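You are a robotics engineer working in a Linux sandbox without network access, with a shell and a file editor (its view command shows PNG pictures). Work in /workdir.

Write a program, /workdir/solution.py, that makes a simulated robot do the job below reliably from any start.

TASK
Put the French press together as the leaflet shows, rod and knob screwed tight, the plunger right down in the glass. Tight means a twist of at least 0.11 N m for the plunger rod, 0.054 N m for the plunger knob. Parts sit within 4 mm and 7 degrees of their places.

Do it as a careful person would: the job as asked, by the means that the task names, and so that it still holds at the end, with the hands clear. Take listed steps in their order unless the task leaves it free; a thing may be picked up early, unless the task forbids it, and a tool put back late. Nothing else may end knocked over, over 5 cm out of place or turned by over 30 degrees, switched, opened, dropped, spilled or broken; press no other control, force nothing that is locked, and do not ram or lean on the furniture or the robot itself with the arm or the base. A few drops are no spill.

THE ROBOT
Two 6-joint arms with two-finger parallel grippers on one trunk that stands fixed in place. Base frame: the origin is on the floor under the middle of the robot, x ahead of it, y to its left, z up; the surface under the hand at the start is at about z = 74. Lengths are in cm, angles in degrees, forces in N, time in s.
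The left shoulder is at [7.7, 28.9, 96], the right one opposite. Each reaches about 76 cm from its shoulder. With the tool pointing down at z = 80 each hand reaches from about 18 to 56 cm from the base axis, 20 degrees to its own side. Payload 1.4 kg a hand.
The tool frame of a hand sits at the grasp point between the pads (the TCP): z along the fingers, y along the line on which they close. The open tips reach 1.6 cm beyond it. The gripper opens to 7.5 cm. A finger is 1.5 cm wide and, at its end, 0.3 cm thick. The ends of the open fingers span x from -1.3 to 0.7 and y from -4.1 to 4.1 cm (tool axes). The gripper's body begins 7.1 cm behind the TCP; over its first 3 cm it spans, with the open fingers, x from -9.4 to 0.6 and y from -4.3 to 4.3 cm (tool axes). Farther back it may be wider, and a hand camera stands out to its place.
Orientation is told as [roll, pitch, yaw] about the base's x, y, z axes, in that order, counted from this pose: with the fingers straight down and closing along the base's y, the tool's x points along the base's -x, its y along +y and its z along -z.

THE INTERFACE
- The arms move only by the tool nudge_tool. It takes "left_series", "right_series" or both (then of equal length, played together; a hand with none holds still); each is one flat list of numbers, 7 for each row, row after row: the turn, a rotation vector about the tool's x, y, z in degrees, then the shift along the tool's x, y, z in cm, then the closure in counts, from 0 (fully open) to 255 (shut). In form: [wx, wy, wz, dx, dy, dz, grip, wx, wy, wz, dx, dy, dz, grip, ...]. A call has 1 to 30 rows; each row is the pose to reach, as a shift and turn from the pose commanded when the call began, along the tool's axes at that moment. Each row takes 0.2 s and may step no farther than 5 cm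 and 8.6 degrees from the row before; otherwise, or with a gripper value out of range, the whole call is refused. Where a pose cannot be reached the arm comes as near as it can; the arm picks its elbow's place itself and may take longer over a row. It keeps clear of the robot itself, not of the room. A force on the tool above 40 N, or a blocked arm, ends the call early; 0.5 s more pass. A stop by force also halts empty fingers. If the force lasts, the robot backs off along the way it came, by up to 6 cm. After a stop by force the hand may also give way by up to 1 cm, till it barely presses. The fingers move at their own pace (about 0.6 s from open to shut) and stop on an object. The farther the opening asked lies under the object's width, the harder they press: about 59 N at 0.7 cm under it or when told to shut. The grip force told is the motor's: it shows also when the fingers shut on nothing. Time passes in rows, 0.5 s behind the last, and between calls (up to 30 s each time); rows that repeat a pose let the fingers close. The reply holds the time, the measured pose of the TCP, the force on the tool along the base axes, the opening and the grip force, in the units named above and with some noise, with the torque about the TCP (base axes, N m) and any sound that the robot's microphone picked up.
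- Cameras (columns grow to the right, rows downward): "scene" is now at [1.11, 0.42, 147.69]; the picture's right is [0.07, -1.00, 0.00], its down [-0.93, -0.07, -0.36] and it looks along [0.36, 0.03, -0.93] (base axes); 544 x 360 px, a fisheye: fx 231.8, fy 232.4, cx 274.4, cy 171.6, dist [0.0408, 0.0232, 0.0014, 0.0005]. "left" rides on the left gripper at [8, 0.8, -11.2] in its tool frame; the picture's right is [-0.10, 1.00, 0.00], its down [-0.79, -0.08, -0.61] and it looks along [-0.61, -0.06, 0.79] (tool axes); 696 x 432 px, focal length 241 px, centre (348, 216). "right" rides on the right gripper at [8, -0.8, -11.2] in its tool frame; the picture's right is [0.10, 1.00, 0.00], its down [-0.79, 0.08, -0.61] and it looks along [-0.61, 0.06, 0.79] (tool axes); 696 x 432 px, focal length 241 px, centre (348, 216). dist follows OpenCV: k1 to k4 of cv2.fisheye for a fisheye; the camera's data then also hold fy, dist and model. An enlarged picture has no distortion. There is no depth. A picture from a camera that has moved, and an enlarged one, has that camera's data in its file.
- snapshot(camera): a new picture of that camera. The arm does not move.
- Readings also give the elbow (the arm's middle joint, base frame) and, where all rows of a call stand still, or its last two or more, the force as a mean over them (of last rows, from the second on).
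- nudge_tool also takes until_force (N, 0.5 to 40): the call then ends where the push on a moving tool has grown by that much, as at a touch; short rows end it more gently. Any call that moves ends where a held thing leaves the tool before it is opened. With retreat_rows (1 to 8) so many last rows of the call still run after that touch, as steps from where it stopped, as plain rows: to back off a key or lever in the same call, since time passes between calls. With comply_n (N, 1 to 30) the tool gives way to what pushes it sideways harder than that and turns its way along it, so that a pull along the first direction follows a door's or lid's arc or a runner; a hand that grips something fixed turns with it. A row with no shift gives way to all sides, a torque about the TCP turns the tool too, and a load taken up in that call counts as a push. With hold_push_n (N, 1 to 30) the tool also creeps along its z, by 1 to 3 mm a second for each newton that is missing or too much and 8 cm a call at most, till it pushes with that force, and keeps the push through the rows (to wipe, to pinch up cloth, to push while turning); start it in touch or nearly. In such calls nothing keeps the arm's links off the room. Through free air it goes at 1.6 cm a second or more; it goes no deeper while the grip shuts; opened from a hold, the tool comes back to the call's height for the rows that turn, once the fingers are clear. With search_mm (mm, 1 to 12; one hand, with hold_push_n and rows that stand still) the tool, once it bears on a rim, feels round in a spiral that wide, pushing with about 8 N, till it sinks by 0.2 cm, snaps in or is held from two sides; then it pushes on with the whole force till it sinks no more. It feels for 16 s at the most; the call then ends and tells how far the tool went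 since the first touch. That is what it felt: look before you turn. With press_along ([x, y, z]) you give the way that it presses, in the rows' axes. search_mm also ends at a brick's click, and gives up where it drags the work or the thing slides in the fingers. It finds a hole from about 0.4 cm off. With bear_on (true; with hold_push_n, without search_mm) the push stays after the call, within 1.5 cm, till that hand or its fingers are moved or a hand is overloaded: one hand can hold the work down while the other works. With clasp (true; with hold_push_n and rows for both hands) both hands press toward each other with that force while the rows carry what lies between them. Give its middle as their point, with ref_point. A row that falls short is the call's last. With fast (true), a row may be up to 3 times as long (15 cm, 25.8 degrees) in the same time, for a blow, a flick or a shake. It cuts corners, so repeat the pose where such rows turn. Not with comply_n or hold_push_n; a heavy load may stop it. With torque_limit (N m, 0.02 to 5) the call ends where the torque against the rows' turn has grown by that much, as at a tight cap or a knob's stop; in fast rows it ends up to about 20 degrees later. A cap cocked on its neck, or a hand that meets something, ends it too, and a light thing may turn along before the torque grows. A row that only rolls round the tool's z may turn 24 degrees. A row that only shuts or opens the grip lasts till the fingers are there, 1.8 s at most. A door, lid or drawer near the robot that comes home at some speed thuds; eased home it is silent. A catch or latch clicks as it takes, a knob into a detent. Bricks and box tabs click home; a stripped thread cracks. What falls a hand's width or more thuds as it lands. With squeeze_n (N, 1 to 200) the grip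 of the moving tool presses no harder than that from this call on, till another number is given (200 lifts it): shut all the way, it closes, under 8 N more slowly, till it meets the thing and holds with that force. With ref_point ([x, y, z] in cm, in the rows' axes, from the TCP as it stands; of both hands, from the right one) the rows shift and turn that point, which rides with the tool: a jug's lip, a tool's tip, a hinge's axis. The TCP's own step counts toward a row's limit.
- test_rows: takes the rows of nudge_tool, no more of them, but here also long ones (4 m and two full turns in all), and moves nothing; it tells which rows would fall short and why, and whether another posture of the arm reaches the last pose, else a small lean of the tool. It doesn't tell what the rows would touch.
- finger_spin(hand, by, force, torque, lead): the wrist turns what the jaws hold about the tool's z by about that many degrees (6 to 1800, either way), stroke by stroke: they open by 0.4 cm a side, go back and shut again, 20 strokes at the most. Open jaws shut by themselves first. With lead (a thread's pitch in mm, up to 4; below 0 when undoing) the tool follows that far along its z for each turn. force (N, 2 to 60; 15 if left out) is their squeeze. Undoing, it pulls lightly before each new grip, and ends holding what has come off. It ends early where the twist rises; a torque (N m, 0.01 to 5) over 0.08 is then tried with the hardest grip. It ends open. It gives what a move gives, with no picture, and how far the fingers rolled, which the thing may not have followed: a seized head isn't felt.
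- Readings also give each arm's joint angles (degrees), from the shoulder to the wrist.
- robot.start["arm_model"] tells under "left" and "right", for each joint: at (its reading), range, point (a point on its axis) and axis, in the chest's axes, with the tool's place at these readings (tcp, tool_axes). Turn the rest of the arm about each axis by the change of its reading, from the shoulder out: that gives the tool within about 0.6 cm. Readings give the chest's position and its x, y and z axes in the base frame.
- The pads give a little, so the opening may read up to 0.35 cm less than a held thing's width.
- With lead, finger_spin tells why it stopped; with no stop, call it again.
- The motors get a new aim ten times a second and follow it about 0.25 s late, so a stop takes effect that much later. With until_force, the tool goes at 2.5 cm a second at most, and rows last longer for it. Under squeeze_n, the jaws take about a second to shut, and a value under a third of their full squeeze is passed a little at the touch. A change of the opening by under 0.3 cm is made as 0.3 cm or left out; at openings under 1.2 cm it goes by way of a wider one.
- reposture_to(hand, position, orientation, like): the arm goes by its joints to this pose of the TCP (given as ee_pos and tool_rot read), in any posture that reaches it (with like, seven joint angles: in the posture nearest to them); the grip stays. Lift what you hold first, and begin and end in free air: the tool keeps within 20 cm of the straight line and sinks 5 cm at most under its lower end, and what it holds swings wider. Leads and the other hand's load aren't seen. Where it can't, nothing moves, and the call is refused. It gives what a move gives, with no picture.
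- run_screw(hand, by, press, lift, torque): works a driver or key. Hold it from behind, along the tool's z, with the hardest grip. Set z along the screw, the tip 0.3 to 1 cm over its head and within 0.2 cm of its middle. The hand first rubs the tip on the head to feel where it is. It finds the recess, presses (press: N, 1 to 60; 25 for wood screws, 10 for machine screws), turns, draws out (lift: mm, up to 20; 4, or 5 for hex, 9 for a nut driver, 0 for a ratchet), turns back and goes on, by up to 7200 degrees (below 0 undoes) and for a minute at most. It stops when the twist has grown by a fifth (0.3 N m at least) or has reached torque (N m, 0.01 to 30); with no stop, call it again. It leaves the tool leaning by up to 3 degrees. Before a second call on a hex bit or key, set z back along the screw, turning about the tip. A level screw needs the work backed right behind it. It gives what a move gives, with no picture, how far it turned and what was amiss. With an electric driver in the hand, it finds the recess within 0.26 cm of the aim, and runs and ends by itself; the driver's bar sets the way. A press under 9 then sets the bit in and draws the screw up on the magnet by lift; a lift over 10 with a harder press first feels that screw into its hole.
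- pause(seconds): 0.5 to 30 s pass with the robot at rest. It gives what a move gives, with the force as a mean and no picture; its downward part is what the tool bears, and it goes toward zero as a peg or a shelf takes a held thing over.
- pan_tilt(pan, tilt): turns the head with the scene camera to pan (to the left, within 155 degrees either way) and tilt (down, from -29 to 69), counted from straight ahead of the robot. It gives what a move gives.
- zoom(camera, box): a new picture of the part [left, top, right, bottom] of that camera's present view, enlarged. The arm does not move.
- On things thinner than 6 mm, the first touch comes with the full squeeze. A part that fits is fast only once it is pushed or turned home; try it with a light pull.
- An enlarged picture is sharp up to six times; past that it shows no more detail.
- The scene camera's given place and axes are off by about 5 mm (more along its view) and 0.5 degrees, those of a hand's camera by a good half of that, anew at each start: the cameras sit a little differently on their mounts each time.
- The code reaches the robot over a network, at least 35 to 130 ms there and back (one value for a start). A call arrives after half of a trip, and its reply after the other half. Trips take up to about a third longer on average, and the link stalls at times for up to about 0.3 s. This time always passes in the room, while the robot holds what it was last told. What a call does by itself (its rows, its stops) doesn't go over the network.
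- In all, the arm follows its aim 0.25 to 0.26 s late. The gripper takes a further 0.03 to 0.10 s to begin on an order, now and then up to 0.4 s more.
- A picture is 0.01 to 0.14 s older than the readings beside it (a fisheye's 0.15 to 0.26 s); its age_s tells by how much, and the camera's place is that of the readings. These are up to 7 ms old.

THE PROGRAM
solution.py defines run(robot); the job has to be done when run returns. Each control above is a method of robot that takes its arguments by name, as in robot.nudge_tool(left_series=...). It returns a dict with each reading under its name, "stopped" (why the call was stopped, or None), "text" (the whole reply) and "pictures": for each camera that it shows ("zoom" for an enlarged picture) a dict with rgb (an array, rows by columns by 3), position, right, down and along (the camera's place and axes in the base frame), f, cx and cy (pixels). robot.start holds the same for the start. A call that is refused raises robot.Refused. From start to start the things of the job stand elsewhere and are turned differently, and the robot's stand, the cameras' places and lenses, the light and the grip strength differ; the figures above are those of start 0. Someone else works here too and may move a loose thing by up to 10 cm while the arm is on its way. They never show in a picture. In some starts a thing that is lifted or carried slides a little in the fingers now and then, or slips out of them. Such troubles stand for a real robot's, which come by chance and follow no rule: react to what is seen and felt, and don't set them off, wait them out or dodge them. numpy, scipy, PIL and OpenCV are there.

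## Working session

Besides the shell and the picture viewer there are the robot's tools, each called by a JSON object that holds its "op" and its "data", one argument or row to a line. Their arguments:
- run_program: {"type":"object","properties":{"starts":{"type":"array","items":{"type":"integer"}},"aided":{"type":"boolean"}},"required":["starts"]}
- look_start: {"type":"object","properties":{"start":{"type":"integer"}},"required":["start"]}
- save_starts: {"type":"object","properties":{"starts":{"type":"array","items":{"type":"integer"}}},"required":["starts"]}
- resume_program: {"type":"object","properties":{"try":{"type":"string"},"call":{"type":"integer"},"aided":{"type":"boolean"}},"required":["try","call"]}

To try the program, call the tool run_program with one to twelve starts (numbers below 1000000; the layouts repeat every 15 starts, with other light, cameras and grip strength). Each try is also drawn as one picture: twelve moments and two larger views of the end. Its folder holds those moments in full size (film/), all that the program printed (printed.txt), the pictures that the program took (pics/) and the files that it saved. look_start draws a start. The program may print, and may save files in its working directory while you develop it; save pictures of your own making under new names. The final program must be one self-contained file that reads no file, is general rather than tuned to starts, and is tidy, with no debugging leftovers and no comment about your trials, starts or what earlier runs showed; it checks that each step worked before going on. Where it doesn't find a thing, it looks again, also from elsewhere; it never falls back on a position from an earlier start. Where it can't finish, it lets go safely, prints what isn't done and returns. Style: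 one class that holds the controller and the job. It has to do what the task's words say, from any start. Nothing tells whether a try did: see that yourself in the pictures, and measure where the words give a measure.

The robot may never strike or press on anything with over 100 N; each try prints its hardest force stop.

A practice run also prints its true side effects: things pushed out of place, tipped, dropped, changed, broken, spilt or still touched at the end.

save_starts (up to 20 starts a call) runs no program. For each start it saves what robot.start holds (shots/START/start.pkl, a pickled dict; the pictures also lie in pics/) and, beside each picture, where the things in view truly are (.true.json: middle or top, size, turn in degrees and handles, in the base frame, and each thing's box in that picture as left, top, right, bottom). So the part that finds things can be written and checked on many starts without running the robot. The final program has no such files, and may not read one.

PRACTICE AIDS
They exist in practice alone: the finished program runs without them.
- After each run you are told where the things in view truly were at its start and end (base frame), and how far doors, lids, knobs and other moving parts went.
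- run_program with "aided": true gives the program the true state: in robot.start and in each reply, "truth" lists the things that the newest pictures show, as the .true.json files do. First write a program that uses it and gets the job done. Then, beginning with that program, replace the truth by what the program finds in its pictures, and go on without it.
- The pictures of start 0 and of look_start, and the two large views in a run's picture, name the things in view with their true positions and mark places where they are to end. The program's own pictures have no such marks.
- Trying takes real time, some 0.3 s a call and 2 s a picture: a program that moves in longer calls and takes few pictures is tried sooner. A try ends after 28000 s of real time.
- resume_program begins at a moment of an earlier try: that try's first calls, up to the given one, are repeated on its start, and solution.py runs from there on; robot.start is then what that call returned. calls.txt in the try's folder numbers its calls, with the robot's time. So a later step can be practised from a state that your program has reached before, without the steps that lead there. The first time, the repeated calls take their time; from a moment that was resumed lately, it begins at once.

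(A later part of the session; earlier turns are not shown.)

```bash
cd /workdir; cat src/c_mot.py
```

```text
    # ---- Looking

    def zoom(self, camera, centre, half_size, limits):
        half = np.minimum(half_size, np.array(limits) / 2)
        centre = np.clip(centre, half, limits - half)
        box = [int(v) for v in np.r_[centre - half, centre + half]]
        return self.robot.zoom(camera=camera, box=box)['pictures']['zoom']

    def scene_zoom(self, point, half_size):
        return self.zoom('scene', fisheye_pixel(self.view, point), half_size, self.view['rgb'].shape[1::-1])

    def scene_picture(self, point, half_size=45):
        data = self.scene_zoom(point, half_size)
        self.scene.rest = camera_pose(data)
        return self.picture(self.scene, data)

    def hand_picture(self, arm, point=None, extent=None):
        """The hand camera's whole view, or the part of it within extent of a point."""
        if point is None:
            return self.picture(arm.camera, self.robot.snapshot(camera=arm.name)['pictures'][arm.name])
        lens = arm.view
        size = np.array(lens['rgb'].shape[1::-1])
        x, y, z = carry(inverse(self.pose(arm.camera)), point[None])[0]
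        centre = np.array([lens['cx'], lens['cy']]) + lens['f'] * np.array([x, y]) / z
        half = max(lens['f'] * extent / z, size[1] / 8) * size / size[1]
        return self.picture(arm.camera, self.zoom(arm.name, centre, half, size))

    def watch(self, arm, point):
        """Turn a parked hand so that its camera sees the point past its fingers; tells whether it can."""
        position, heading = PARKED[arm.name]
        turns = grid(heading + np.arange(-90, 121, 10), [0, 15, 30, 45])
        goals = np.array([self.pose(arm), *tool_pose(position, *turns.T)])
        x, y, z = carry(inverse(goals @ arm.camera.rest), point[None])[:, 0].T
        across, down = abs(x) / np.maximum(z, .1), y / np.maximum(z, .1)
        good = (across < 1.1) & (abs(down) < .62) & ((across > .75) | (down < -.3))
        good &= self.clearance(arm, goals, arm.opening)[0] > 3
        best = np.argmin(np.where(good, distance(goals[0], goals), np.inf))
        if best:
            self.travel(arm, goals[best])
        return good.any()

    def views(self, arm, point, extent):
        """Pictures of a point from the other hand, the head and the hand itself."""
        other = self.other(arm)
        aside = [self.hand_picture(other, point, 2 * extent)] if self.watch(other, point) else []
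        return aside + [self.scene_picture(point), self.hand_picture(arm, point, extent)]

    def survey(self):
        """With the arms out of the way, find every loose part that is not where it was."""
        for arm in self.arms:
            self.park(arm)
        pic = self.overhead([self.scene_zoom((x, y * spread, TABLE), 56)
                             for x, spread in ((31, .9), (60, 1.15)) for y in (20, -5, -31)])
        if self.known():
            scores = self.observe(pic, self.standing())
            for part in self.standing():
                if part.parent is None and np.nanmax([0, *(scores[p.name] for p in self.group(part))]) <= CLEAR_SIGHT:
                    part.found = False
        for part in sorted(self.parts.values(), key=lambda part: -part.radius - np.linalg.norm(part.colour)):
            if part.parent is None and not part.found:
                self.find(pic, part, WORKSPACE)
        if self.frame.found:
            self.find_handle(pic)
        if self.room is None:
            self.map_room(pic)

    def find_handle(self, pic):
        angles = np.arange(0, 360, 4)
        T = self.eye(pic) @ self.pose(self.frame) @ turn(2, angles)
        colours = np.array([tint(pic, project(pic, carry(T, HANDLE + [0, y, 0]))[0]) for y in (0, -1.5, 1.5)])
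        unlike = np.linalg.norm(colours - self.knob.colour, axis=-1).clip(0, .6)
        for part in self.known():
            if self.root(part) is not self.frame and not part.clear:
                back = inverse(self.eye(pic) @ self.pose(part))
                points, eye = carry(back @ T, HANDLE).reshape(-1, 3), back[:3, 3]
                covered = hidden(part, points + 20 * unit(points - eye), eye, .3)
                unlike[:, covered.reshape(len(angles), -1)] = .4
        unlike = unlike.mean(-1)
        self.handle = angles[np.argmin(unlike[0] - .35 * (unlike[1] + unlike[2]))]

    def map_room(self, pic):
        """Tell the bare table from the board, the wall and other things on it, on a 1 cm grid."""
        eye, skipped = self.eye(pic), cv2.dilate(pic.mask, np.ones((11 * PER_CM, 11 * PER_CM)))
        for part in self.known():
            points = np.vstack([circle(part.radius + 1, z) for z in (0, part.height + .3)])
            if part is self.frame:
                points = np.vstack([points] + [carry(turn(2, self.handle + a), 1.15 * HANDLE) for a in (-10, 10)])
            uv = project(pic, carry(eye @ self.pose(part), points))[0]
            cv2.fillConvexPoly(skipped, cv2.convexHull(uv.astype(np.int32)), 1)
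        cells = grid(np.arange(FAR + 1), np.arange(-60, 61), [TABLE]).reshape(FAR + 1, -1, 3)
        uv = project(pic, carry(eye, cells))[0]
        inside = (uv > 0).all(-1) & (uv < np.array(skipped.shape[::-1]) - 1).all(-1)
        inside[inside] = skipped[uv[inside][:, 1].astype(int), uv[inside][:, 0].astype(int)] == 0
        colour = ndimage.median_filter(tint(pic)[::2, ::2, :2], (3, 3, 1))
        colour = colour[tuple(np.clip(uv[..., 1 - i] / 2, 0, colour.shape[i] - 1).astype(int) for i in (0, 1))]
        off = colour - np.median(colour[30:70, 25:70][inside[30:70, 25:70]], 0)
        kinds = np.select([np.linalg.norm(off, axis=-1) < .08, off[..., 0] - off[..., 1] > .4], [0, 1], 2)
        wall = np.percentile(cells[inside & (kinds == 0)][:, 1], 99.7)
        kinds = kinds[tuple(ndimage.distance_transform_edt(~inside, return_distances=False, return_indices=True))]
        bare = ndimage.binary_closing(np.pad(kinds == 0, 2, 'edge'), np.ones((2, 2)))[2:-2, 2:-2]
        top = np.maximum.accumulate(ndimage.binary_opening(bare, np.ones((1, 5))), 0)
        front = np.median(top.argmax(0)[20:70])
        on_board = [self.place(part) for part in self.known() if part.foot > TABLE]
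        near = np.linalg.norm((cells[:, :, None] - np.reshape(on_board, (-1, 3)))[..., :2], axis=-1).min(-1, initial=99) < 11
        board = ndimage.binary_dilation(ndimage.binary_opening(near & (kinds == 1) & (cells[..., 0] > front), np.ones((3, 3))), np.ones((3, 3)))
        clutter = ~bare & ~board & (cells[..., 0] > front + 2) & (cells[..., 1] < wall - 1)
        clutter = ndimage.binary_fill_holes(ndimage.binary_opening(clutter, np.ones((2, 2))))
        labels = ndimage.label(clutter)[0]
        backed = clutter & np.isin(labels, labels[-1])
        heights = np.where(backed, np.minimum(4.7 * ndimage.distance_transform_edt(backed), 30), 7 * clutter)
        self.room = Record(
            wall=wall, floor=np.where(board, BOARD, TABLE),
            free=ndimage.distance_transform_edt(bare & ~board & (cells[..., 0] > front) & (cells[..., 1] < wall)),
            gaps=ndimage.distance_transform_edt(np.arange(60) >= heights[..., None]) - .5,
            posts=[(x, y, (BOARD + 76.6) / 2, 1.5, .9, 0) for x, y, _ in on_board])

    # ---- Keeping clear

    def cylinders(self, part):
        """The part as upright cylinders: middle, radius, half height and rounding."""
        T, solids = self.pose(part), []
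        slim = [z for r, z in part.outline if r < .45 * part.radius and z > 0 and part is not self.frame]
        steps = [0] + slim[:1] + [part.height]
        for low, high in zip(steps, steps[1:]):
            radius = max([r for r, z in part.outline if low < z <= high] + [.3])
            solids.append((*(T @ [0, 0, (low + high) / 2, 1])[:3], radius, (high - low) / 2, 0))
        return solids

    def handle_cylinders(self):
        T = self.pose(self.frame) @ turn(2, self.handle)
        return [(*(T @ [r, 0, 4.6, 1])[:3], 1, 4.2, 0) for r in (4.5, 6.1, 7.7) if self.frame.found]

    def limits(self, arm):
        """The range of the joint readings; it binds both them and the true angles."""
        zeros = self.x[arm.zeros]
        return JOINT_MIN - np.minimum(zeros, 0), JOINT_MAX - np.maximum(zeros, 0)

    def postures(self, arm, tools):
        """Roughly the joint readings for tool poses, and how far each is from its limit; -9 out of reach."""
        q = backward(arm.side, inverse(self.seat_error(arm, self.x)) @ tools) - self.x[arm.zeros]
        low, high = self.limits(arm)
        return np.nan_to_num(q), np.nan_to_num(np.minimum(q - low, high - q), nan=-9)

    def clearance(self, arm, tools, opening, ignore=(), laden=True, margin=2.5):
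        """For tool poses: the room left around the arm and its load, and under them (-9 out of reach).

        Of the things to ignore, parts count as absent and the other arm as parked.
        """
        q, spare = self.postures(arm, tools)
        ok = spare.min(-1) > margin
        around, under = np.full((2, len(tools)), -9.)
        if not ok.any():
            return around, under
        centres, radii = self.balls(arm, q[ok], tools[ok], opening)
        sizes = np.c_[0 * radii, 0 * radii, radii]
        handle = self.handle_cylinders()
        if laden and arm.held is not None:
            solids = [solid for part in self.group(arm.held) for solid in self.cylinders(part)]
            solids = np.array(solids + handle * (arm.held is self.frame))
            centres = np.concatenate([centres, carry(tools[ok] @ inverse(self.pose(arm)), solids[:, :3])], 1)
            sizes, ignore = np.vstack([sizes, solids[:, 3:]]), [*ignore, *self.group(arm.held)]
        x, y, z = centres.astype(np.float32).transpose(2, 0, 1)
        wide, high, rounding = sizes.astype(np.float32).T
        other = self.other(arm)
        ignored = {thing.name for thing in ignore}
        things = [TRUNK] + [solid for part in self.known() if part.name not in ignored for solid in self.cylinders(part)]
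        hand = tool_pose(*PARKED[other.name]) if other.name in ignored else self.pose(other)
        middles, reaches = self.balls(other, np.nan_to_num(backward(other.side, hand[None])), hand[None], OPEN)
        things += [(*middle, 0, 0, r + .5) for middle, r in zip(middles[0], reaches) if r > 1.5]
        things += [(*hand[:3, 3], 0, 0, 4.5)] + handle * (arm.held is not self.frame)
        gaps = np.full(x.shape, 20, np.float32)
        floor = TABLE
        if self.room is not None:
            things += self.room.posts
            gaps = ndimage.map_coordinates(self.room.gaps, [x, y + 60, z - TABLE], order=1, mode='nearest')
            gaps = np.minimum(gaps, self.room.wall - y) - wide
            floor = ndimage.map_coordinates(self.room.floor, [x, y + 60], order=0, mode='nearest')
        for cx, cy, cz, radius, half, round_ in np.array(things, np.float32):
            level = np.maximum(np.sqrt((x - cx) ** 2 + (y - cy) ** 2) - wide - radius, 0)
            gaps = np.minimum(gaps, np.sqrt(level ** 2 + np.maximum(abs(z - cz) - high - half, 0) ** 2) - round_)
        gaps = np.minimum(gaps, np.hypot(np.maximum(x - wide - DECK[0], 0), np.maximum(z - high - DECK[1], 0)) + 1)
        around[ok] = np.minimum((gaps - rounding).min(1), body_gap(arm.side, q[ok], opening))
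        under[ok] = (z - high - rounding - (rounding > .9) - floor).min(1)
        return around, under

    def route(self, arm, goal):
        """Waypoints to the goal that keep well clear of everything."""
        start = self.pose(arm)
        q, spare = self.postures(arm, np.array([start, goal]))
        margin = np.clip(spare.min() - .5, -8, 2.5)

        def room(tools):
            return np.minimum(*self.clearance(arm, tools, arm.opening, margin=margin))

        least = min(1.8, room(np.array([start, goal])).min() - .3)
        for count, scatter in ((0, 0), (26, 9), (60, 15), (90, 22), (140, 12)):
            ends = [lifted(T, h) for T in (start, goal) for h in (4, 9, 15, 21)] if count else []
            shares = self.random.random(3 * count + 1)
            extra = between(start, goal, shares)
            for T, heading in zip(extra, heading_of(forward(arm.side, q[0] + np.outer(shares, q[1] - q[0]))[0])):
                if arm.held is None:
                    T[:] = T @ turn(1, self.random.uniform(-10, 30))
                T[:3, :3] = turn(2, self.random.normal(heading - heading_of(T), 2 * scatter))[:3, :3] @ T[:3, :3]
                T[:3, 3] += self.random.normal([-3, 0, 6], scatter)
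            nodes = np.array([*ends, *extra])
            nodes = np.array([start, goal, *nodes[room(nodes) > least + .7][:count]])
            pairs = [(i, j) for j in range(len(nodes)) for i in range(j)]
            lengths = distance(nodes[[i for i, _ in pairs]], nodes[[j for _, j in pairs]])
            near = np.argsort(lengths)[:8 * count + 1]
            ways = [between(*nodes[list(pairs[k])], np.linspace(0, 1, int(lengths[k] / 2) + 3)) for k in near]
            gaps = np.split(room(np.vstack(ways)), np.cumsum([len(way) for way in ways])[:-1])
            if not count and gaps[0].min() > min(5, max(gaps[0][[0, -1]].min() - .3, 0)) and (
                    lengths[0] < 12 or gaps[0].min() > 4):
                return [goal]
            costs = np.zeros((len(nodes), len(nodes)))
            for k, gap in zip(near, gaps):
                if gap.min() > max(least, -3):
                    costs[pairs[k]] = 3 + lengths[k] * (1 + .06 * np.mean(np.maximum(7 - gap, 0) ** 2))
            before = dijkstra(costs, directed=False, indices=1, return_predecessors=True)[1]
            if count and before[0] >= 0:
                path = [before[0]]
                while path[-1] != 1:
                    path.append(before[path[-1]])
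                return list(nodes[path])
        raise Trouble('there is no clear way for the %s hand' % arm.name)

    # ---- Moving

    def aim(self, arm, tools):
        """The joint angles that truly put the tool at these poses."""
        q = backward(arm.side, inverse(self.seat_error(arm, self.x)) @ tools)
        if np.isnan(q).any():
            raise Trouble('the %s arm is too short' % arm.name)
        return q - self.joint_error(arm, q - self.x[arm.zeros], self.x)

    def take_over(self, arm):
        """Make the commanded pose known by ordering the arm to where it is."""
        q = np.clip(arm.q, JOINT_MIN + .5, JOINT_MAX - .5)
        T = forward(arm.side, q)[0]
        angles = Rotation.from_matrix((T @ TOOL_DOWN)[:3, :3]).as_euler('xyz', degrees=True)
        reply = self.robot.reposture_to(hand=arm.name, position=T[:3, 3].tolist(), orientation=angles.tolist(),
                                        like=np.insert(q, 2, 0).tolist())
        self.read_joints(arm, reply)
        arm.command = q
        arm.way = arm.bias = arm.lead = np.zeros(6)

    def play(self, arm, moves, **options):
        """Send rows to the arm; tells whether a torque limit ended them. Any other stop is a Trouble."""
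        rows = np.c_[moves, np.full(len(moves), arm.closure)].round(4)
        options = {name: value for name, value in options.items() if value is not None}
        reply = self.robot.nudge_tool(**{arm.name + '_series': rows.ravel().tolist()}, **options)
        self.read_joints(arm, reply)
        if reply['stopped'] or 'out of reach' in reply['text']:
            arm.command, arm.way, arm.slack = None, np.zeros(6), np.zeros(6)
            if 'torque grew' not in (reply['stopped'] or ''):
                raise Trouble('the %s arm was stopped (%s)' % (arm.name, reply['stopped'] or 'out of reach'))
        return bool(reply['stopped'])

    def send(self, arm, commands, push=0, torque_limit=None):
        """Play commanded joint angles, pressing down with the force push (one or for each of them)."""
        weight = sum(part.weight for part in self.group(arm.held)) if arm.held else 0
        leads = (np.reshape(push, (-1, 1)) - weight) * strain(arm.side, commands + self.x[arm.zeros])
        commands, arm.lead = np.vstack([arm.command, np.clip(commands + leads, *self.limits(arm))]), leads[-1]
        poses = forward(arm.side, commands)[0]
        knots = np.cumsum(np.r_[0, 1 + distance(poses[:-1], poses[1:]) // LONGEST_ROW])
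        commands = np.array([np.interp(np.arange(1, knots[-1] + 1), knots, angles) for angles in commands.T]).T
        for first in range(0, len(commands), 30):
            chunk = commands[first:first + 30]
            moves = screw(inverse(forward(arm.side, arm.command)[0]) @ forward(arm.side, chunk)[0])
            if self.play(arm, moves, torque_limit=torque_limit):
                return True
            arm.command = chunk[-1]
        return False

    def follow(self, arm, path, touching=False, **options):
        """Lead the joints along a path, each command ahead by the joint's friction and backlash."""
        if arm.command is None:
            self.take_over(arm)
        start = reached = turned = arm.q + arm.slack
        commands, moved = [], np.zeros(6, bool)
        for q in path:
            active = abs(q - reached) > .03
            way = np.where(active, np.sign(q - reached), arm.way)
            turned = np.where(way != arm.way, reached, turned)
            arm.way, reached, moved = way, np.where(active, q, reached), moved | active
            commands.append(np.where(moved, reached + arm.bias + way * (FRICTION_LAG + BACKLASH), arm.command - arm.lead))
        self.doubt(arm.zeros, DRIFT * np.sqrt(np.minimum(abs(np.array(path) - start).max() / 30, 1) + .02))
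        stopped = self.send(arm, np.array(commands + commands[-1:]), **options)
        arm.slack = np.clip(turned - arm.q, -BACKLASH, BACKLASH)
        if not touching:
            self.learn_sag(arm, .2)
        return stopped

    def learn_sag(self, arm, share):
        """Take a share of the joints' unexpected lag into the commands; all of it if it is large."""
        lag = arm.command - arm.lead - arm.q - arm.way * FRICTION_LAG - arm.bias
        arm.bias = np.clip(arm.bias + lag - (1 - share) * np.clip(lag, -FRICTION_LAG, FRICTION_LAG), -3, 3)

    def jiggle(self, arm, tools, push=(0, 0)):
        """Pass these poses with a slight shake that fades at the last, which undoes the joints' friction."""
        if arm.command is None:
            self.take_over(arm)
        strength = np.r_[np.full(len(tools) - 1, 1.2), np.linspace(1.6, .4, 8), 0]
        path = self.aim(arm, tools)[np.minimum(np.arange(len(strength)), len(tools) - 1)]
        shake = np.outer(strength * (-1) ** np.arange(len(strength)), FRICTION_LAG * [1, 1, -1, 1, 1, 1])
        arm.way = arm.slack = np.zeros(6)
        self.doubt(arm.zeros, .2 * DRIFT + .3 * BACKLASH)
        self.send(arm, path + arm.bias + shake, np.interp(range(len(path)), [-1, len(tools) + 2], push))

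    def move(self, arm, *goals, speed=16, touching=False):
        """Move the tool along straight lines, easing in and out of each."""
        start, tools = self.pose(arm), []
        for goal in goals:
            n = int(distance(start, goal) * np.pi / 2 / min(.2 * speed, 2.1)) + 2
            tools.extend(between(start, goal, .5 - .5 * np.cos(np.pi * np.arange(1, n + 1) / n)))
            start = goal
        self.follow(arm, self.aim(arm, np.array(tools)), touching)

    def travel(self, arm, goal):
        arm.way_back = None
        self.move(arm, *self.route(arm, goal))

    def park(self, arm):
        """Take the hand out of the way and out of sight, as far as its load allows."""
        goal = tool_pose(*PARKED[arm.name])
        if arm.held is not None:
            hold = inverse(self.pose(arm.held)) @ self.pose(arm)
            hold[:3, 3] = 0
            steps = grid([0, 4, 8, 14, 20], [0, -5, -10, -15], [0, 4, 8], [-40, -20, 0, 20])
            goals = shift(goal[:3, 3] + steps[:, :3]) @ turn(2, PARKED[arm.name][1] + steps[:, 3]) @ hold
            room = np.minimum(*self.clearance(arm, goals, arm.opening))
            goal = goals[np.argmax(np.minimum(room, 4) - abs(steps) @ [.1, .05, .05, .01])]
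        if distance(self.pose(arm), goal) > 4:
            self.travel(arm, goal) if self.room else self.move(arm, goal)

    def settle(self, arm, goal, tolerance=.1):
        """Bring the tool exactly to a pose in free air."""
        if distance(self.pose(arm), goal) > 1.2:
            self.move(arm, goal, speed=6)
        for _ in range(4):
            self.jiggle(arm, between(self.pose(arm), goal, [.5, 1]))
            self.learn_sag(arm, .6)
            points = np.array([self.place(arm), self.place(arm.held or arm)])
            miss = carry(goal @ inverse(self.pose(arm)), points) - points
            if np.linalg.norm(miss * [1, 1, .6], axis=1).max() < tolerance:
                break

    def grip(self, arm, opening, force=None):
        arm.closure = int(round(255 * np.clip(1 - opening / OPEN, 0, 1)))
        self.play(arm, np.zeros((2, 6)), squeeze_n=force)

    def calibrate(self, arm):
        """Learn the errors of the arm and its camera from a few views of the parts."""
        for position, heading, lean in CALIBRATION_VIEWS:
            goal = tool_pose(np.multiply(position, [1, arm.side, 1]), heading * arm.side, lean)
            self.move(arm, goal)
            pic = self.hand_picture(arm)
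            self.observe(pic, [arm.fingers])
            self.observe(pic, self.known())
        self.park(arm)

    def missing(self):
        return [part for part in self.parts.values() if part.parent is None and not part.found]

    def search(self):
        """Look for the missing parts with the hands' cameras."""
        for arm in self.arms:
            for (x, y), heading, lean in SEARCH_VIEWS:
                goal = tool_pose([x, y * arm.side, 99], heading * arm.side, lean)
                if self.missing() and arm.held is None and self.clearance(arm, goal[None], OPEN)[0][0] > 2:
                    self.travel(arm, goal)
                    pic = self.hand_picture(arm)
                    self.observe(pic, self.standing())
                    for part in self.missing():
                        if self.find(pic, part, WORKSPACE):
                            closer = self.hand_picture(arm, self.place(part) + [0, 0, part.height / 2], 12)
                            part.found = self.observe(closer, [part])[part.name] > CLEAR_SIGHT
                        if part.found and part is self.frame:
                            self.find_handle(pic)
            self.park(arm)
```

```bash
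cd /workdir; cat src/a_geo.py src/a_parts.py src/a_const.py src/b_est.py
```

```text
"""Put a French press together with two arms.

All parts are bodies of revolution. One Kalman filter holds their poses together with the
errors of the arms and cameras, and is updated by fitting the parts' edges to pictures.
Lengths are in cm and angles in degrees; poses are 4 x 4 matrices in the base frame.
"""
from types import SimpleNamespace as Record

import cv2
import numpy as np
from scipy import ndimage
from scipy.sparse.csgraph import dijkstra
from scipy.spatial.transform import Rotation

TABLE = 74.0
BOARD = 74.8
PEDESTAL = 76.0

# The parts. outline: (radius, height) from the foot up. rings: circles that show as edges.
# paint: a circle on the surface with its colour as log(R/G), log(B/G), log(brightness/table).
# grip: the height of the fingertips, how far along the tool its axis lies, and its width there.
# foot: the height at which it is found. recess: the hollow under its bore. weight: in N.
PARTS = {
    'cross plate': dict(
        outline=[(2.89, 0), (2.89, .75), (2.84, .8), (.3, .8), (.3, 3.47), (.17, 3.6)],
        rings=[(2.89, 0), (2.89, .75), (2.6, .8), (.75, .8), (.17, 3.6)],
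        paint=(2.75, .8), colour=(.08, -.15, .27), grip=(1.5, .6, .6), foot=TABLE),
    'silver mesh': dict(
        outline=[(2.89, 0), (2.89, .35), (2.84, .4)],
        rings=[(2.89, .05), (2.89, .35), (2.6, .4), (.65, .35), (.35, .4)],
        paint=(1.7, .3), colour=(.11, -.13, .38), grip=(-.35, 1.05, 5.8), foot=PEDESTAL),
    'red spacer': dict(
        outline=[(2.89, 0), (2.89, .35), (2.84, .4)],
        rings=[(2.89, .05), (2.89, .35), (2.4, .4), (.7, .4), (.35, .4)],
        paint=(2.65, .4), colour=(1.11, -.23, -.25), grip=(-.35, 1.05, 5.8), foot=PEDESTAL),
    'gold mesh': dict(
        outline=[(2.89, 0), (2.89, .35), (2.84, .4)],
        rings=[(2.89, .05), (2.89, .35), (2.6, .4), (.65, .35), (.35, .4)],
        paint=(1.7, .3), colour=(.28, -.72, .14), grip=(-.35, 1.05, 5.8), foot=PEDESTAL),
    'spiral plate': dict(
        outline=[(2.89, 0), (2.89, .55), (2.84, .6)],
        rings=[(2.89, .05), (2.89, .55), (2.3, .6), (1.05, .6), (.35, .6)],
        paint=(2.6, .6), colour=(.11, -.12, -.12), grip=(-.3, 1, 5.8), foot=PEDESTAL),
    'plunger rod': dict(
        outline=[(.8, 0), (.8, 2.15), (.3, 2.5), (.3, 16.57), (.17, 16.7)],
        rings=[(.8, 0), (.8, 1.4), (.8, 2.15), (.17, 16.7)],
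        paint=(.55, 2.3), colour=(.14, -.18, .18), grip=(12.8, 0, .6), foot=BOARD),
    'splash guard': dict(
        outline=[(2.9, 0), (2.9, 1.2), (3.29, 1.2), (3.29, 1.45), (.8, 1.5), (.8, 2.35), (.75, 2.4)],
        rings=[(3.29, 1.45), (.8, 1.5), (.8, 2.35), (.34, 2.4)],
        paint=(2.3, 1.5), colour=(.11, -.1, -.56), grip=(1.7, 1.2, 1.6), foot=TABLE, recess=1.2),
    'copper lid': dict(
        outline=[(3.24, 0), (3.24, .6), (2.4, 1.5), (1.1, 1.8), (1.1, 2.65), (1.05, 2.7)],
        rings=[(3.24, 0), (3.24, .6), (1.1, 1.8), (1.1, 2.65), (.34, 2.7)],
        paint=(2.3, 1.5), colour=(.57, -.56, -.16), grip=(1.95, 1.2, 2.2), foot=TABLE, recess=1.1),
    'guide bush': dict(
        outline=[(.78, 0), (.78, .85), (.73, .9)],
        rings=[(.78, 0), (.78, .85), (.34, .9)],
        paint=(.56, .9), colour=(.08, -.13, .77), grip=(.15, 1.15, 1.56), foot=TABLE),
    'plunger knob': dict(
        outline=[(.85, 0), (.85, 1.4), (1.33, 1.6), (1.33, 2.4), (1.2, 2.65), (.5, 3)],
        rings=[(.85, 0), (1.33, 1.6), (1.33, 2.4)],
        paint=(.8, 2.8), colour=(.11, -.1, -.65), grip=(.9, .5, 2.66), foot=TABLE),
    'glass beaker': dict(
        outline=[(3.25, 0), (3.25, 12.2)],
        rings=[(3.25, 12.2), (3.05, 12.2), (3.2, .2)],
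        paint=(1.5, .3), colour=(.01, -.18, 0), grip=(9.1, .8, 6.5), foot=TABLE, weight=1.2),
    'press frame': dict(
        outline=[(3.55, 0), (3.55, 1.9), (0, 1.9), (0, 7.4), (3.55, 7.4), (3.55, 8.8)],
        rings=[(3.55, 0), (3.55, 1.9), (3.55, 7.4), (3.55, 8.8), (3.35, 8.8)],
        paint=(3.45, 8.8), colour=(.49, -.45, -.13), grip=(7, .5, 7.1), foot=TABLE, weight=1.2),
}
COLOUR_WEIGHT = np.array([1.6, 1.6, .8])
SEEN = .4
WORKSPACE = np.array([(18, -48), (80, 38)])
FAR, LEFT, PER_CM = 100, 50, 10
PARKED = {'left': ([22, 29, 98], 0), 'right': ([18, -49, 98], -60)}
CLEAR_SIGHT = .55
HANDLE = np.array([(5, 0, 8), (6.3, 0, 8), (7.5, 0, 7.6), (8, 0, 6.5), (8, 0, 5), (8, 0, 3.5), (7.5, 0, 2.2)])
DECK = (16.3, 86.3)
TRUNK = (0, 0, 110, 8, 40, 0)
DRIFT = np.array([.05, .06, .06, .1, .1, .1])
CALIBRATION_VIEWS = [((30, 12, 98), -10, 0), ((28, 20, 99), -55, 0), ((30, 0, 98), 25, 15)]
LEANS = (0, 8, 16, 24, 32, 40, 48)
SEARCH = [[(0, 0)], [(0, 0), (.2, 0), (-.2, 0)], [(0, .2), (0, -.2), (.38, 0), (-.38, 0)],
          [(.22, .28), (-.22, .28), (-.22, -.28), (.22, -.28)]]
SIDE_LEANS = (72, 66, 78)
SPINS = np.arange(0, 360, 7.5)
LONGEST_ROW = 2.7
SOCKET_GRIP = (.5, 1, 1.6)
FLOOR = .4
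TOP_LEANS = (32, 24, 40, 48, 56, 64)
DIP = 8
BEST_RATING = 4.3
ATTEMPTS = 5
SEARCH_VIEWS = [((28, 22), 0, 0), ((28, 0), -30, 0), ((45, 12), 0, 20), ((45, 0), -50, 20), ((32, 38), 0, 10)]


class FrenchPress:
    """The controller and the job."""

    def __init__(self, robot):
        self.robot = robot
        self.x, self.P = np.zeros(0), np.zeros((0, 0))
        self.scene = self.add_node('scene', None, np.eye(4), [.5, .5, .5, .4, .4, .7])
        self.left, self.right = self.arms = [self.add_arm('left', 1), self.add_arm('right', -1)]
        self.parts = {name: self.add_part(name, **data) for name, data in PARTS.items()}
        (self.cross, self.silver, self.red, self.gold, self.spiral, self.rod, self.guard, self.lid,
         self.bush, self.knob, self.glass, self.frame) = self.parts.values()
        self.random = np.random.default_rng(0)
        self.room = self.view = None
        self.handle = 0

    # ---- The state: every camera and part is a node that hangs on an arm, a part or the room.

    def allot(self, mean, sigma):
        n = len(self.x)
        self.x = np.r_[self.x, mean]
        self.P = np.pad(self.P, (0, len(sigma)))
        self.P[n:, n:] = np.diag(np.square(sigma))
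        return slice(n, len(self.x))

    def add_node(self, name, parent, rest, sigma):
        return Record(name=name, parent=parent, rest=rest, pivot=0, slot=self.allot(np.zeros(len(sigma)), sigma))

    def add_part(self, name, outline, rings, recess=0, weight=.2, **data):
        part = self.add_node(name, None, np.eye(4), np.zeros(6))
        vars(part).update(data, outline=np.array(outline, float), rings=rings, recess=recess, weight=weight,
                          height=outline[-1][1], radius=max(outline)[0], clear=name == 'glass beaker',
                          lines=None, found=False)
        return part

    def add_arm(self, name, side):
        """An arm's errors: joint zeros, sag under gravity, and the seat of its shoulder."""
        arm = Record(name=name, side=side, held=None, closure=0, command=None, way_back=None,
                     slack=np.zeros(6), way=np.zeros(6), bias=np.zeros(6), lead=np.zeros(6))
        arm.zeros = self.allot([0, .3, .2, 0, 0, 0], [.3, .5, .6, 4.5, 3.5, 5])
        arm.sag = self.allot([0, .055, 0, .3, .6, 0], [0, .02, .05, .3, .5, 0])
        arm.seat = self.allot([0, -1.15, 0, 0, 0, -.3], [.2, .35, .3, .4, .3, .3])
        coupling = np.eye(len(self.x))
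        coupling[arm.seat.start + 3, arm.zeros.start + 3] = .38
        self.P = coupling @ self.P @ coupling.T
        self.read_joints(arm, self.robot.start)
        arm.view = self.robot.start['pictures'][name]
        mount = inverse(forward(side, arm.q)[0]) @ camera_pose(arm.view)
        arm.camera = self.add_node(name, arm, mount, [.25, .25, .25, .18, .18, .35])
        arm.fingers = self.add_node('fingers', arm, np.eye(4), np.zeros(6))
        edges = FINGER_EDGES + [0, OPEN / 2, 0]
        vars(arm.fingers).update(lines=np.vstack([edges, edges * [1, -1, 1]]), height=0)
        return arm

    def read_joints(self, arm, reply):
        """Take the joint readings, refined by the finer reading of the tool's position."""
        q = np.array(reply[arm.name + '_joint angles'])[[0, 1, 3, 4, 5, 6]]
        places = forward(arm.side, q + np.vstack([np.zeros(6), .01 * np.eye(6)]))[0][:, :3, 3]
        rate = 100 * (places[1:] - places[0])
        arm.q = q + rate @ np.linalg.solve(rate.T @ rate + .25 * np.eye(3), reply[arm.name + '_ee_pos'] - places[0])
        arm.opening = reply[arm.name + '_grip_width']
        arm.force = np.array(reply[arm.name + '_contact_force'])
        arm.torque = np.array(reply[arm.name + '_wrist_torque'])

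    def other(self, arm):
        return self.left if arm is self.right else self.right

    def seat_error(self, arm, x):
        origin = shift(shoulder(arm.side))
        return origin @ motion(x[..., arm.seat]) @ inverse(origin)

    def joint_error(self, arm, q, x):
        return x[..., arm.zeros] + x[..., arm.sag] * gravity_torque(arm.side, q)

    def pose(self, node, x=None):
        """Where a tool, camera or part truly is, for the present state or for the states x."""
        x = self.x if x is None else x
        if node is None:
            return np.eye(4)
        if node is self.left or node is self.right:
            q = node.q + node.slack + self.joint_error(node, node.q, x)
            return self.seat_error(node, x) @ forward(node.side, q)[0]
        return self.pose(node.parent, x) @ node.rest @ motion(x[..., node.slot]) @ shift([0, 0, -node.pivot])

    def place(self, node):
        return self.pose(node)[:3, 3]

    def hang(self, part, parent, T, sigma, pivot=0):
        """From now on the part goes with the parent; T is its pose relative to it."""
        part.parent, part.rest, part.pivot, part.found = parent, T @ shift([0, 0, pivot]), pivot, True
        self.x[part.slot] = self.P[part.slot] = self.P[:, part.slot] = 0
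        self.doubt(part.slot, sigma)

    def stand(self, part, position, sigma):
        self.hang(part, None, shift(position), [0, 0, 0, sigma, sigma, .01])

    def doubt(self, slot, sigma):
        self.P[slot, slot] += np.diag(np.square(sigma))

    def root(self, part):
        while part.parent is not None and part.parent.name in PARTS:
            part = part.parent
        return part

    def group(self, part):
        """The part and all that rides on it."""
        riders = [other for other in self.parts.values() if other.parent is part]
        return [part] + [member for rider in riders for member in self.group(rider)]

    def known(self):
        return [part for part in self.parts.values() if self.root(part).found]

    def standing(self):
        return [part for part in self.known() if self.root(part).parent is None]

    def state_axes(self):
        """The state's independent errors, one standard deviation in each row."""
        variances, vectors = np.linalg.eigh(self.P)
        keep = variances > 1e-11
        return (vectors[:, keep] * np.sqrt(variances[keep])).T

    # ---- Pictures

    def picture(self, camera, data, swing=np.eye(4)):
        """Wrap a pinhole picture and mask what the arms cover in it."""
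        rgb = data['rgb']
        pic = Record(camera=camera, swing=swing, rgb=rgb, image=16 * np.sqrt(rgb.astype(np.float32) + 4),
                     f=data['f'], centre=np.array([data['cx'], data['cy']]) - .5, cache={},
                     mask=(rgb.max(2) == 0).astype(np.uint8))
        pic.mask = cv2.dilate(cv2.erode(pic.mask, np.ones((7, 7))), np.ones((15, 15)))
        eye = self.eye(pic)
        for arm in self.arms:
            tool = eye @ self.pose(arm)
            margin = .1 if camera is arm.camera else .3
            finger = (FINGER_HULL[:, None] + margin * grid(*[[-1, 1]] * 3)).reshape(-1, 3) + [0, arm.opening / 2, 0]
            rack = grid([-1, 1.9], [-6.5, 6.5], [-6.4, -11])
            for corners in finger, finger * [1, -1, 1], rack:
                uv, depth = project(pic, carry(tool, corners))
                if depth.min() > 1:
                    cv2.fillConvexPoly(pic.mask, cv2.convexHull(uv.astype(np.int32)), 1)
            if camera is not arm.camera:
                centres, radii = self.balls(arm, arm.q[None], self.pose(arm)[None], arm.opening)
                uv, depth = project(pic, carry(eye, centres[0]))
                for (u, v), z, r in zip(uv, depth, radii):
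                    if z > 2 * r > 1.9:
                        cv2.circle(pic.mask, (int(u), int(v)), int(1.15 * pic.f * (r + .3) / z), 1, -1)
        return pic

    def balls(self, arm, q, tools, opening):
        hand = hand_balls(arm.side, opening)
        centres, radii = link_balls(arm.side, q)
        return np.concatenate([carry(tools, hand[:, :3]), centres], 1), np.r_[hand[:, 3], radii]

    def eye(self, pic, x=None):
        """Takes base coordinates to those of the picture's camera."""
        return inverse(self.pose(pic.camera, x) @ pic.swing)

    def edges(self, pic, parts, x=None, step=5):
        eye = self.eye(pic, x)
        blockers = [(part, eye @ self.pose(part, x)) for part in self.known()]
        return [edge_points(pic, part, eye @ self.pose(part, x), blockers, step) for part in parts]

    def sweep(self, pic, parts):
        """The state, within its three most telling errors, that lays the parts best on edges."""
        edges = self.edges(pic, parts, step=8)
        normal = np.vstack([edge.normal for edge in edges])
        if len(normal) < 8:
            return self.x
        some = slice(None, None, len(normal) // 250 + 1)

        def pixels(x):
            eye = self.eye(pic, x)
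            points = [carry(eye @ self.pose(part, x), edge.local) for part, edge in zip(parts, edges)]
            return project(pic, np.concatenate(points, -2)[..., some, :])[0]

        axes = self.state_axes()
        moves = (pixels(self.x + .01 * axes) - pixels(self.x)).reshape(len(axes), -1) / .01
        mix, sigma, _ = np.linalg.svd(moves / np.sqrt(moves.shape[1] / 2), full_matrices=False)
        sigma = sigma[:3] + 1e-6
        ways = mix[:, :3].T @ axes / sigma[:, None]
        best, span = np.zeros(3), 3 * sigma
        while span.max() > 4:
            step = max(span.max() / 10, 1.5)
            trials = best + step * grid(*[np.arange(-k, k + 1) for k in np.round(span / step)])
            score = edge_match(pic, pixels(self.x + trials @ ways), normal[some], int(.7 * step + .5))
            best = trials[np.argmax(score * (1 - .015 * ((trials / sigma) ** 2).sum(1)))]
            span = np.minimum(span, 2 * step)
        return self.x + best @ ways

    def fit(self, pic, parts, guess):
        """An iterated Kalman update on the parts' edges: state, covariance and each part's score.

        The score is the share of a part's visible outline that was met; nan if too little shows.
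        """
        axes = self.state_axes()
        n = len(axes)
        z = np.linalg.lstsq(axes.T, guess - self.x, rcond=None)[0]
        fine = max(1, pic.f / 700) if pic.camera is not self.scene else 1
        for reach in fine * np.array([6, 4, 2.5]):
            x = self.x + (z + np.vstack([np.zeros(n), .001 * np.eye(n)])) @ axes
            eye, rows = self.eye(pic, x), []
            for i, (part, edge) in enumerate(zip(parts, self.edges(pic, parts, x[0]))):
                if len(edge.uv) >= 10:
                    T = eye @ self.pose(part, x)
                    lever = (edge.plane * (pic.f / edge.depth)[:, None])[:, :, None] * np.pad(
                        edge.local, ((0, 0), (0, 1)), constant_values=1)[:, None]
                    rate = lever.reshape(-1, 12) @ (T[1:, :3] - T[0, :3]).reshape(n, 12).T / .001
                    noise = np.hypot(.5, .015 * pic.f / edge.depth)
                    rows.append((rate, *edge_peaks(pic, edge, reach), noise, np.full(len(noise), i)))
            if not rows:
                return self.x, self.P, np.full(len(parts), np.nan)
            offsets = np.vstack([row[1] for row in rows])
            rate, clarity, noise, owner = (np.concatenate([row[i] for row in rows]) for i in (0, 2, 3, 4))
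            share = np.minimum(1, 25 / np.bincount(owner)[owner])
            step = np.zeros(n)
            for width in reach * np.array([.6, .6, .5, .5, .4, .4, .33, .33]):
                pull = clarity * np.exp(-.5 * ((offsets - (rate @ step)[:, None]) / width) ** 2)
                total = pull.sum(1)
                weight = share * total / (total + .25) / np.maximum(noise, .6 * width) ** 2
                information = rate.T @ (rate * weight[:, None]) + np.eye(n)
                step = np.linalg.solve(information, rate.T @ (weight * (pull * offsets).sum(1) / (total + 1e-9)) - z)
            z = z + step
        hit = np.sqrt(clarity * np.exp(-((offsets - (rate @ step)[:, None]) / (2.4 * noise[:, None])) ** 2)).max(1)
        scores = np.array([hit[owner == i].mean() if i in owner else np.nan for i in range(len(parts))])
        return self.x + z @ axes, axes.T @ np.linalg.solve(information, axes), scores

    def observe(self, pic, parts):
        """Update the state from those parts that show where expected; returns all their scores."""
        x, P, scores = self.fit(pic, parts, self.sweep(pic, parts))
        good = [part for part, score in zip(parts, scores) if score > SEEN]
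        if good and (scores <= SEEN).any():
            x, P, _ = self.fit(pic, good, x)
        if (scores > SEEN + .1).any():
            self.x, self.P = x, (P + P.T) / 2
        return dict(zip((part.name for part in parts), scores))

    def colour_miss(self, pic, part, T):
        """How far the colour on the part, at poses T in the camera's frame, is from its own."""
        colour = np.median(tint(pic, project(pic, carry(T, circle(*part.paint)))[0]), -2)
        return np.linalg.norm((colour - part.colour) * COLOUR_WEIGHT, axis=-1)

    def find(self, pic, part, region):
        """Search the region (two corners) for a standing part with its riders, and take it into the state."""
        eye, group = self.eye(pic), self.group(part)
        others = [other for other in self.standing() if self.root(other) is not part]
        face = [member for member in group if member is part or member.radius > 2][-1]
        places, scores = [], []
        for middle in grid(*[np.arange(low + 4, high + 4, 8) for low, high in np.transpose(region)], [part.foot]):
            self.stand(part, middle, 0)
            edges = self.edges(pic, group, step=7)
            points = np.vstack([carry(self.pose(member), edge.local) for member, edge in zip(group, edges)])
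            spots = middle + grid(np.arange(-4, 4, .3), np.arange(-4, 4, .3), [0])
            for other in others:
                spots = spots[np.linalg.norm((spots - self.place(other))[:, :2], axis=1) > other.radius + part.radius]
            if self.room is not None:
                spots = spots[ndimage.map_coordinates(self.room.gaps[..., 2], (spots[:, :2] + [0, 60]).T, order=0) > part.radius / 2]
            if len(points) < 10 or not len(spots):
                continue
            some, T = slice(None, None, len(points) // 60 + 1), eye @ shift(spots - middle)
            shrink = int(np.clip(.25 * pic.f / carry(eye, points)[:, 2].mean() + .5, 1, 6))
            normal = np.vstack([edge.normal for edge in edges])
            score = edge_match(pic, project(pic, carry(T, points[some]))[0], normal[some], shrink)
            places.append(spots)
            scores.append(score - .25 * np.minimum(self.colour_miss(pic, face, T @ self.pose(face)), 1))
        best = None
        if places:
            places, scores = np.vstack(places), np.concatenate(scores)
            for _ in range(3):
                spot = places[scores.argmax()]
                scores[np.linalg.norm(places - spot, axis=1) < 2] = -1
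                self.stand(part, spot, 1.5)
                x, P, fits = self.fit(pic, group, self.x)
                score = min(fits[[member is face for member in group]][0], np.nanmean(np.r_[fits, SEEN]) + .05)
                miss = self.colour_miss(pic, face, self.eye(pic, x) @ self.pose(face, x))
                if score > SEEN and miss < 1 and (best is None or score - .4 * miss > best[0]):
                    best = score - .4 * miss, spot, x, P
        if best:
            self.stand(part, best[1], 1.5)
            self.x, self.P = best[2:]
        part.found = best is not None
        return part.found

    def overhead(self, tiles):
        """Join enlarged scene pictures into one that looks straight down on the table."""
        given = self.scene.rest = camera_pose(tiles[0])
        cells = grid(FAR - np.arange(88 * PER_CM) / PER_CM, LEFT - np.arange(108 * PER_CM) / PER_CM, [TABLE])
        points = carry(inverse(given), cells).reshape(88 * PER_CM, -1, 3)
        total, weights = 0, 1e-9
        for tile in tiles:
            uv = (points[..., :2] / points[..., 2:] * tile['f'] + [tile['cx'] - .5, tile['cy'] - .5]).astype(np.float32)
            weight = np.minimum(uv, np.array(tile['rgb'].shape[1::-1]) - 1 - uv).min(-1, keepdims=True).clip(0) ** 4
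            total, weights = total + weight * cv2.remap(tile['rgb'], uv, None, cv2.INTER_CUBIC), weights + weight
        position = given[:3, 3]
        view = dict(rgb=np.round(total / weights).astype(np.uint8), f=PER_CM * (position[2] - TABLE),
                    cx=PER_CM * (LEFT - position[1]) + .5, cy=PER_CM * (FAR - position[0]) + .5)
        return self.picture(self.scene, view, inverse(given) @ shift(position) @ turn(2, 90) @ TOOL_DOWN)
```

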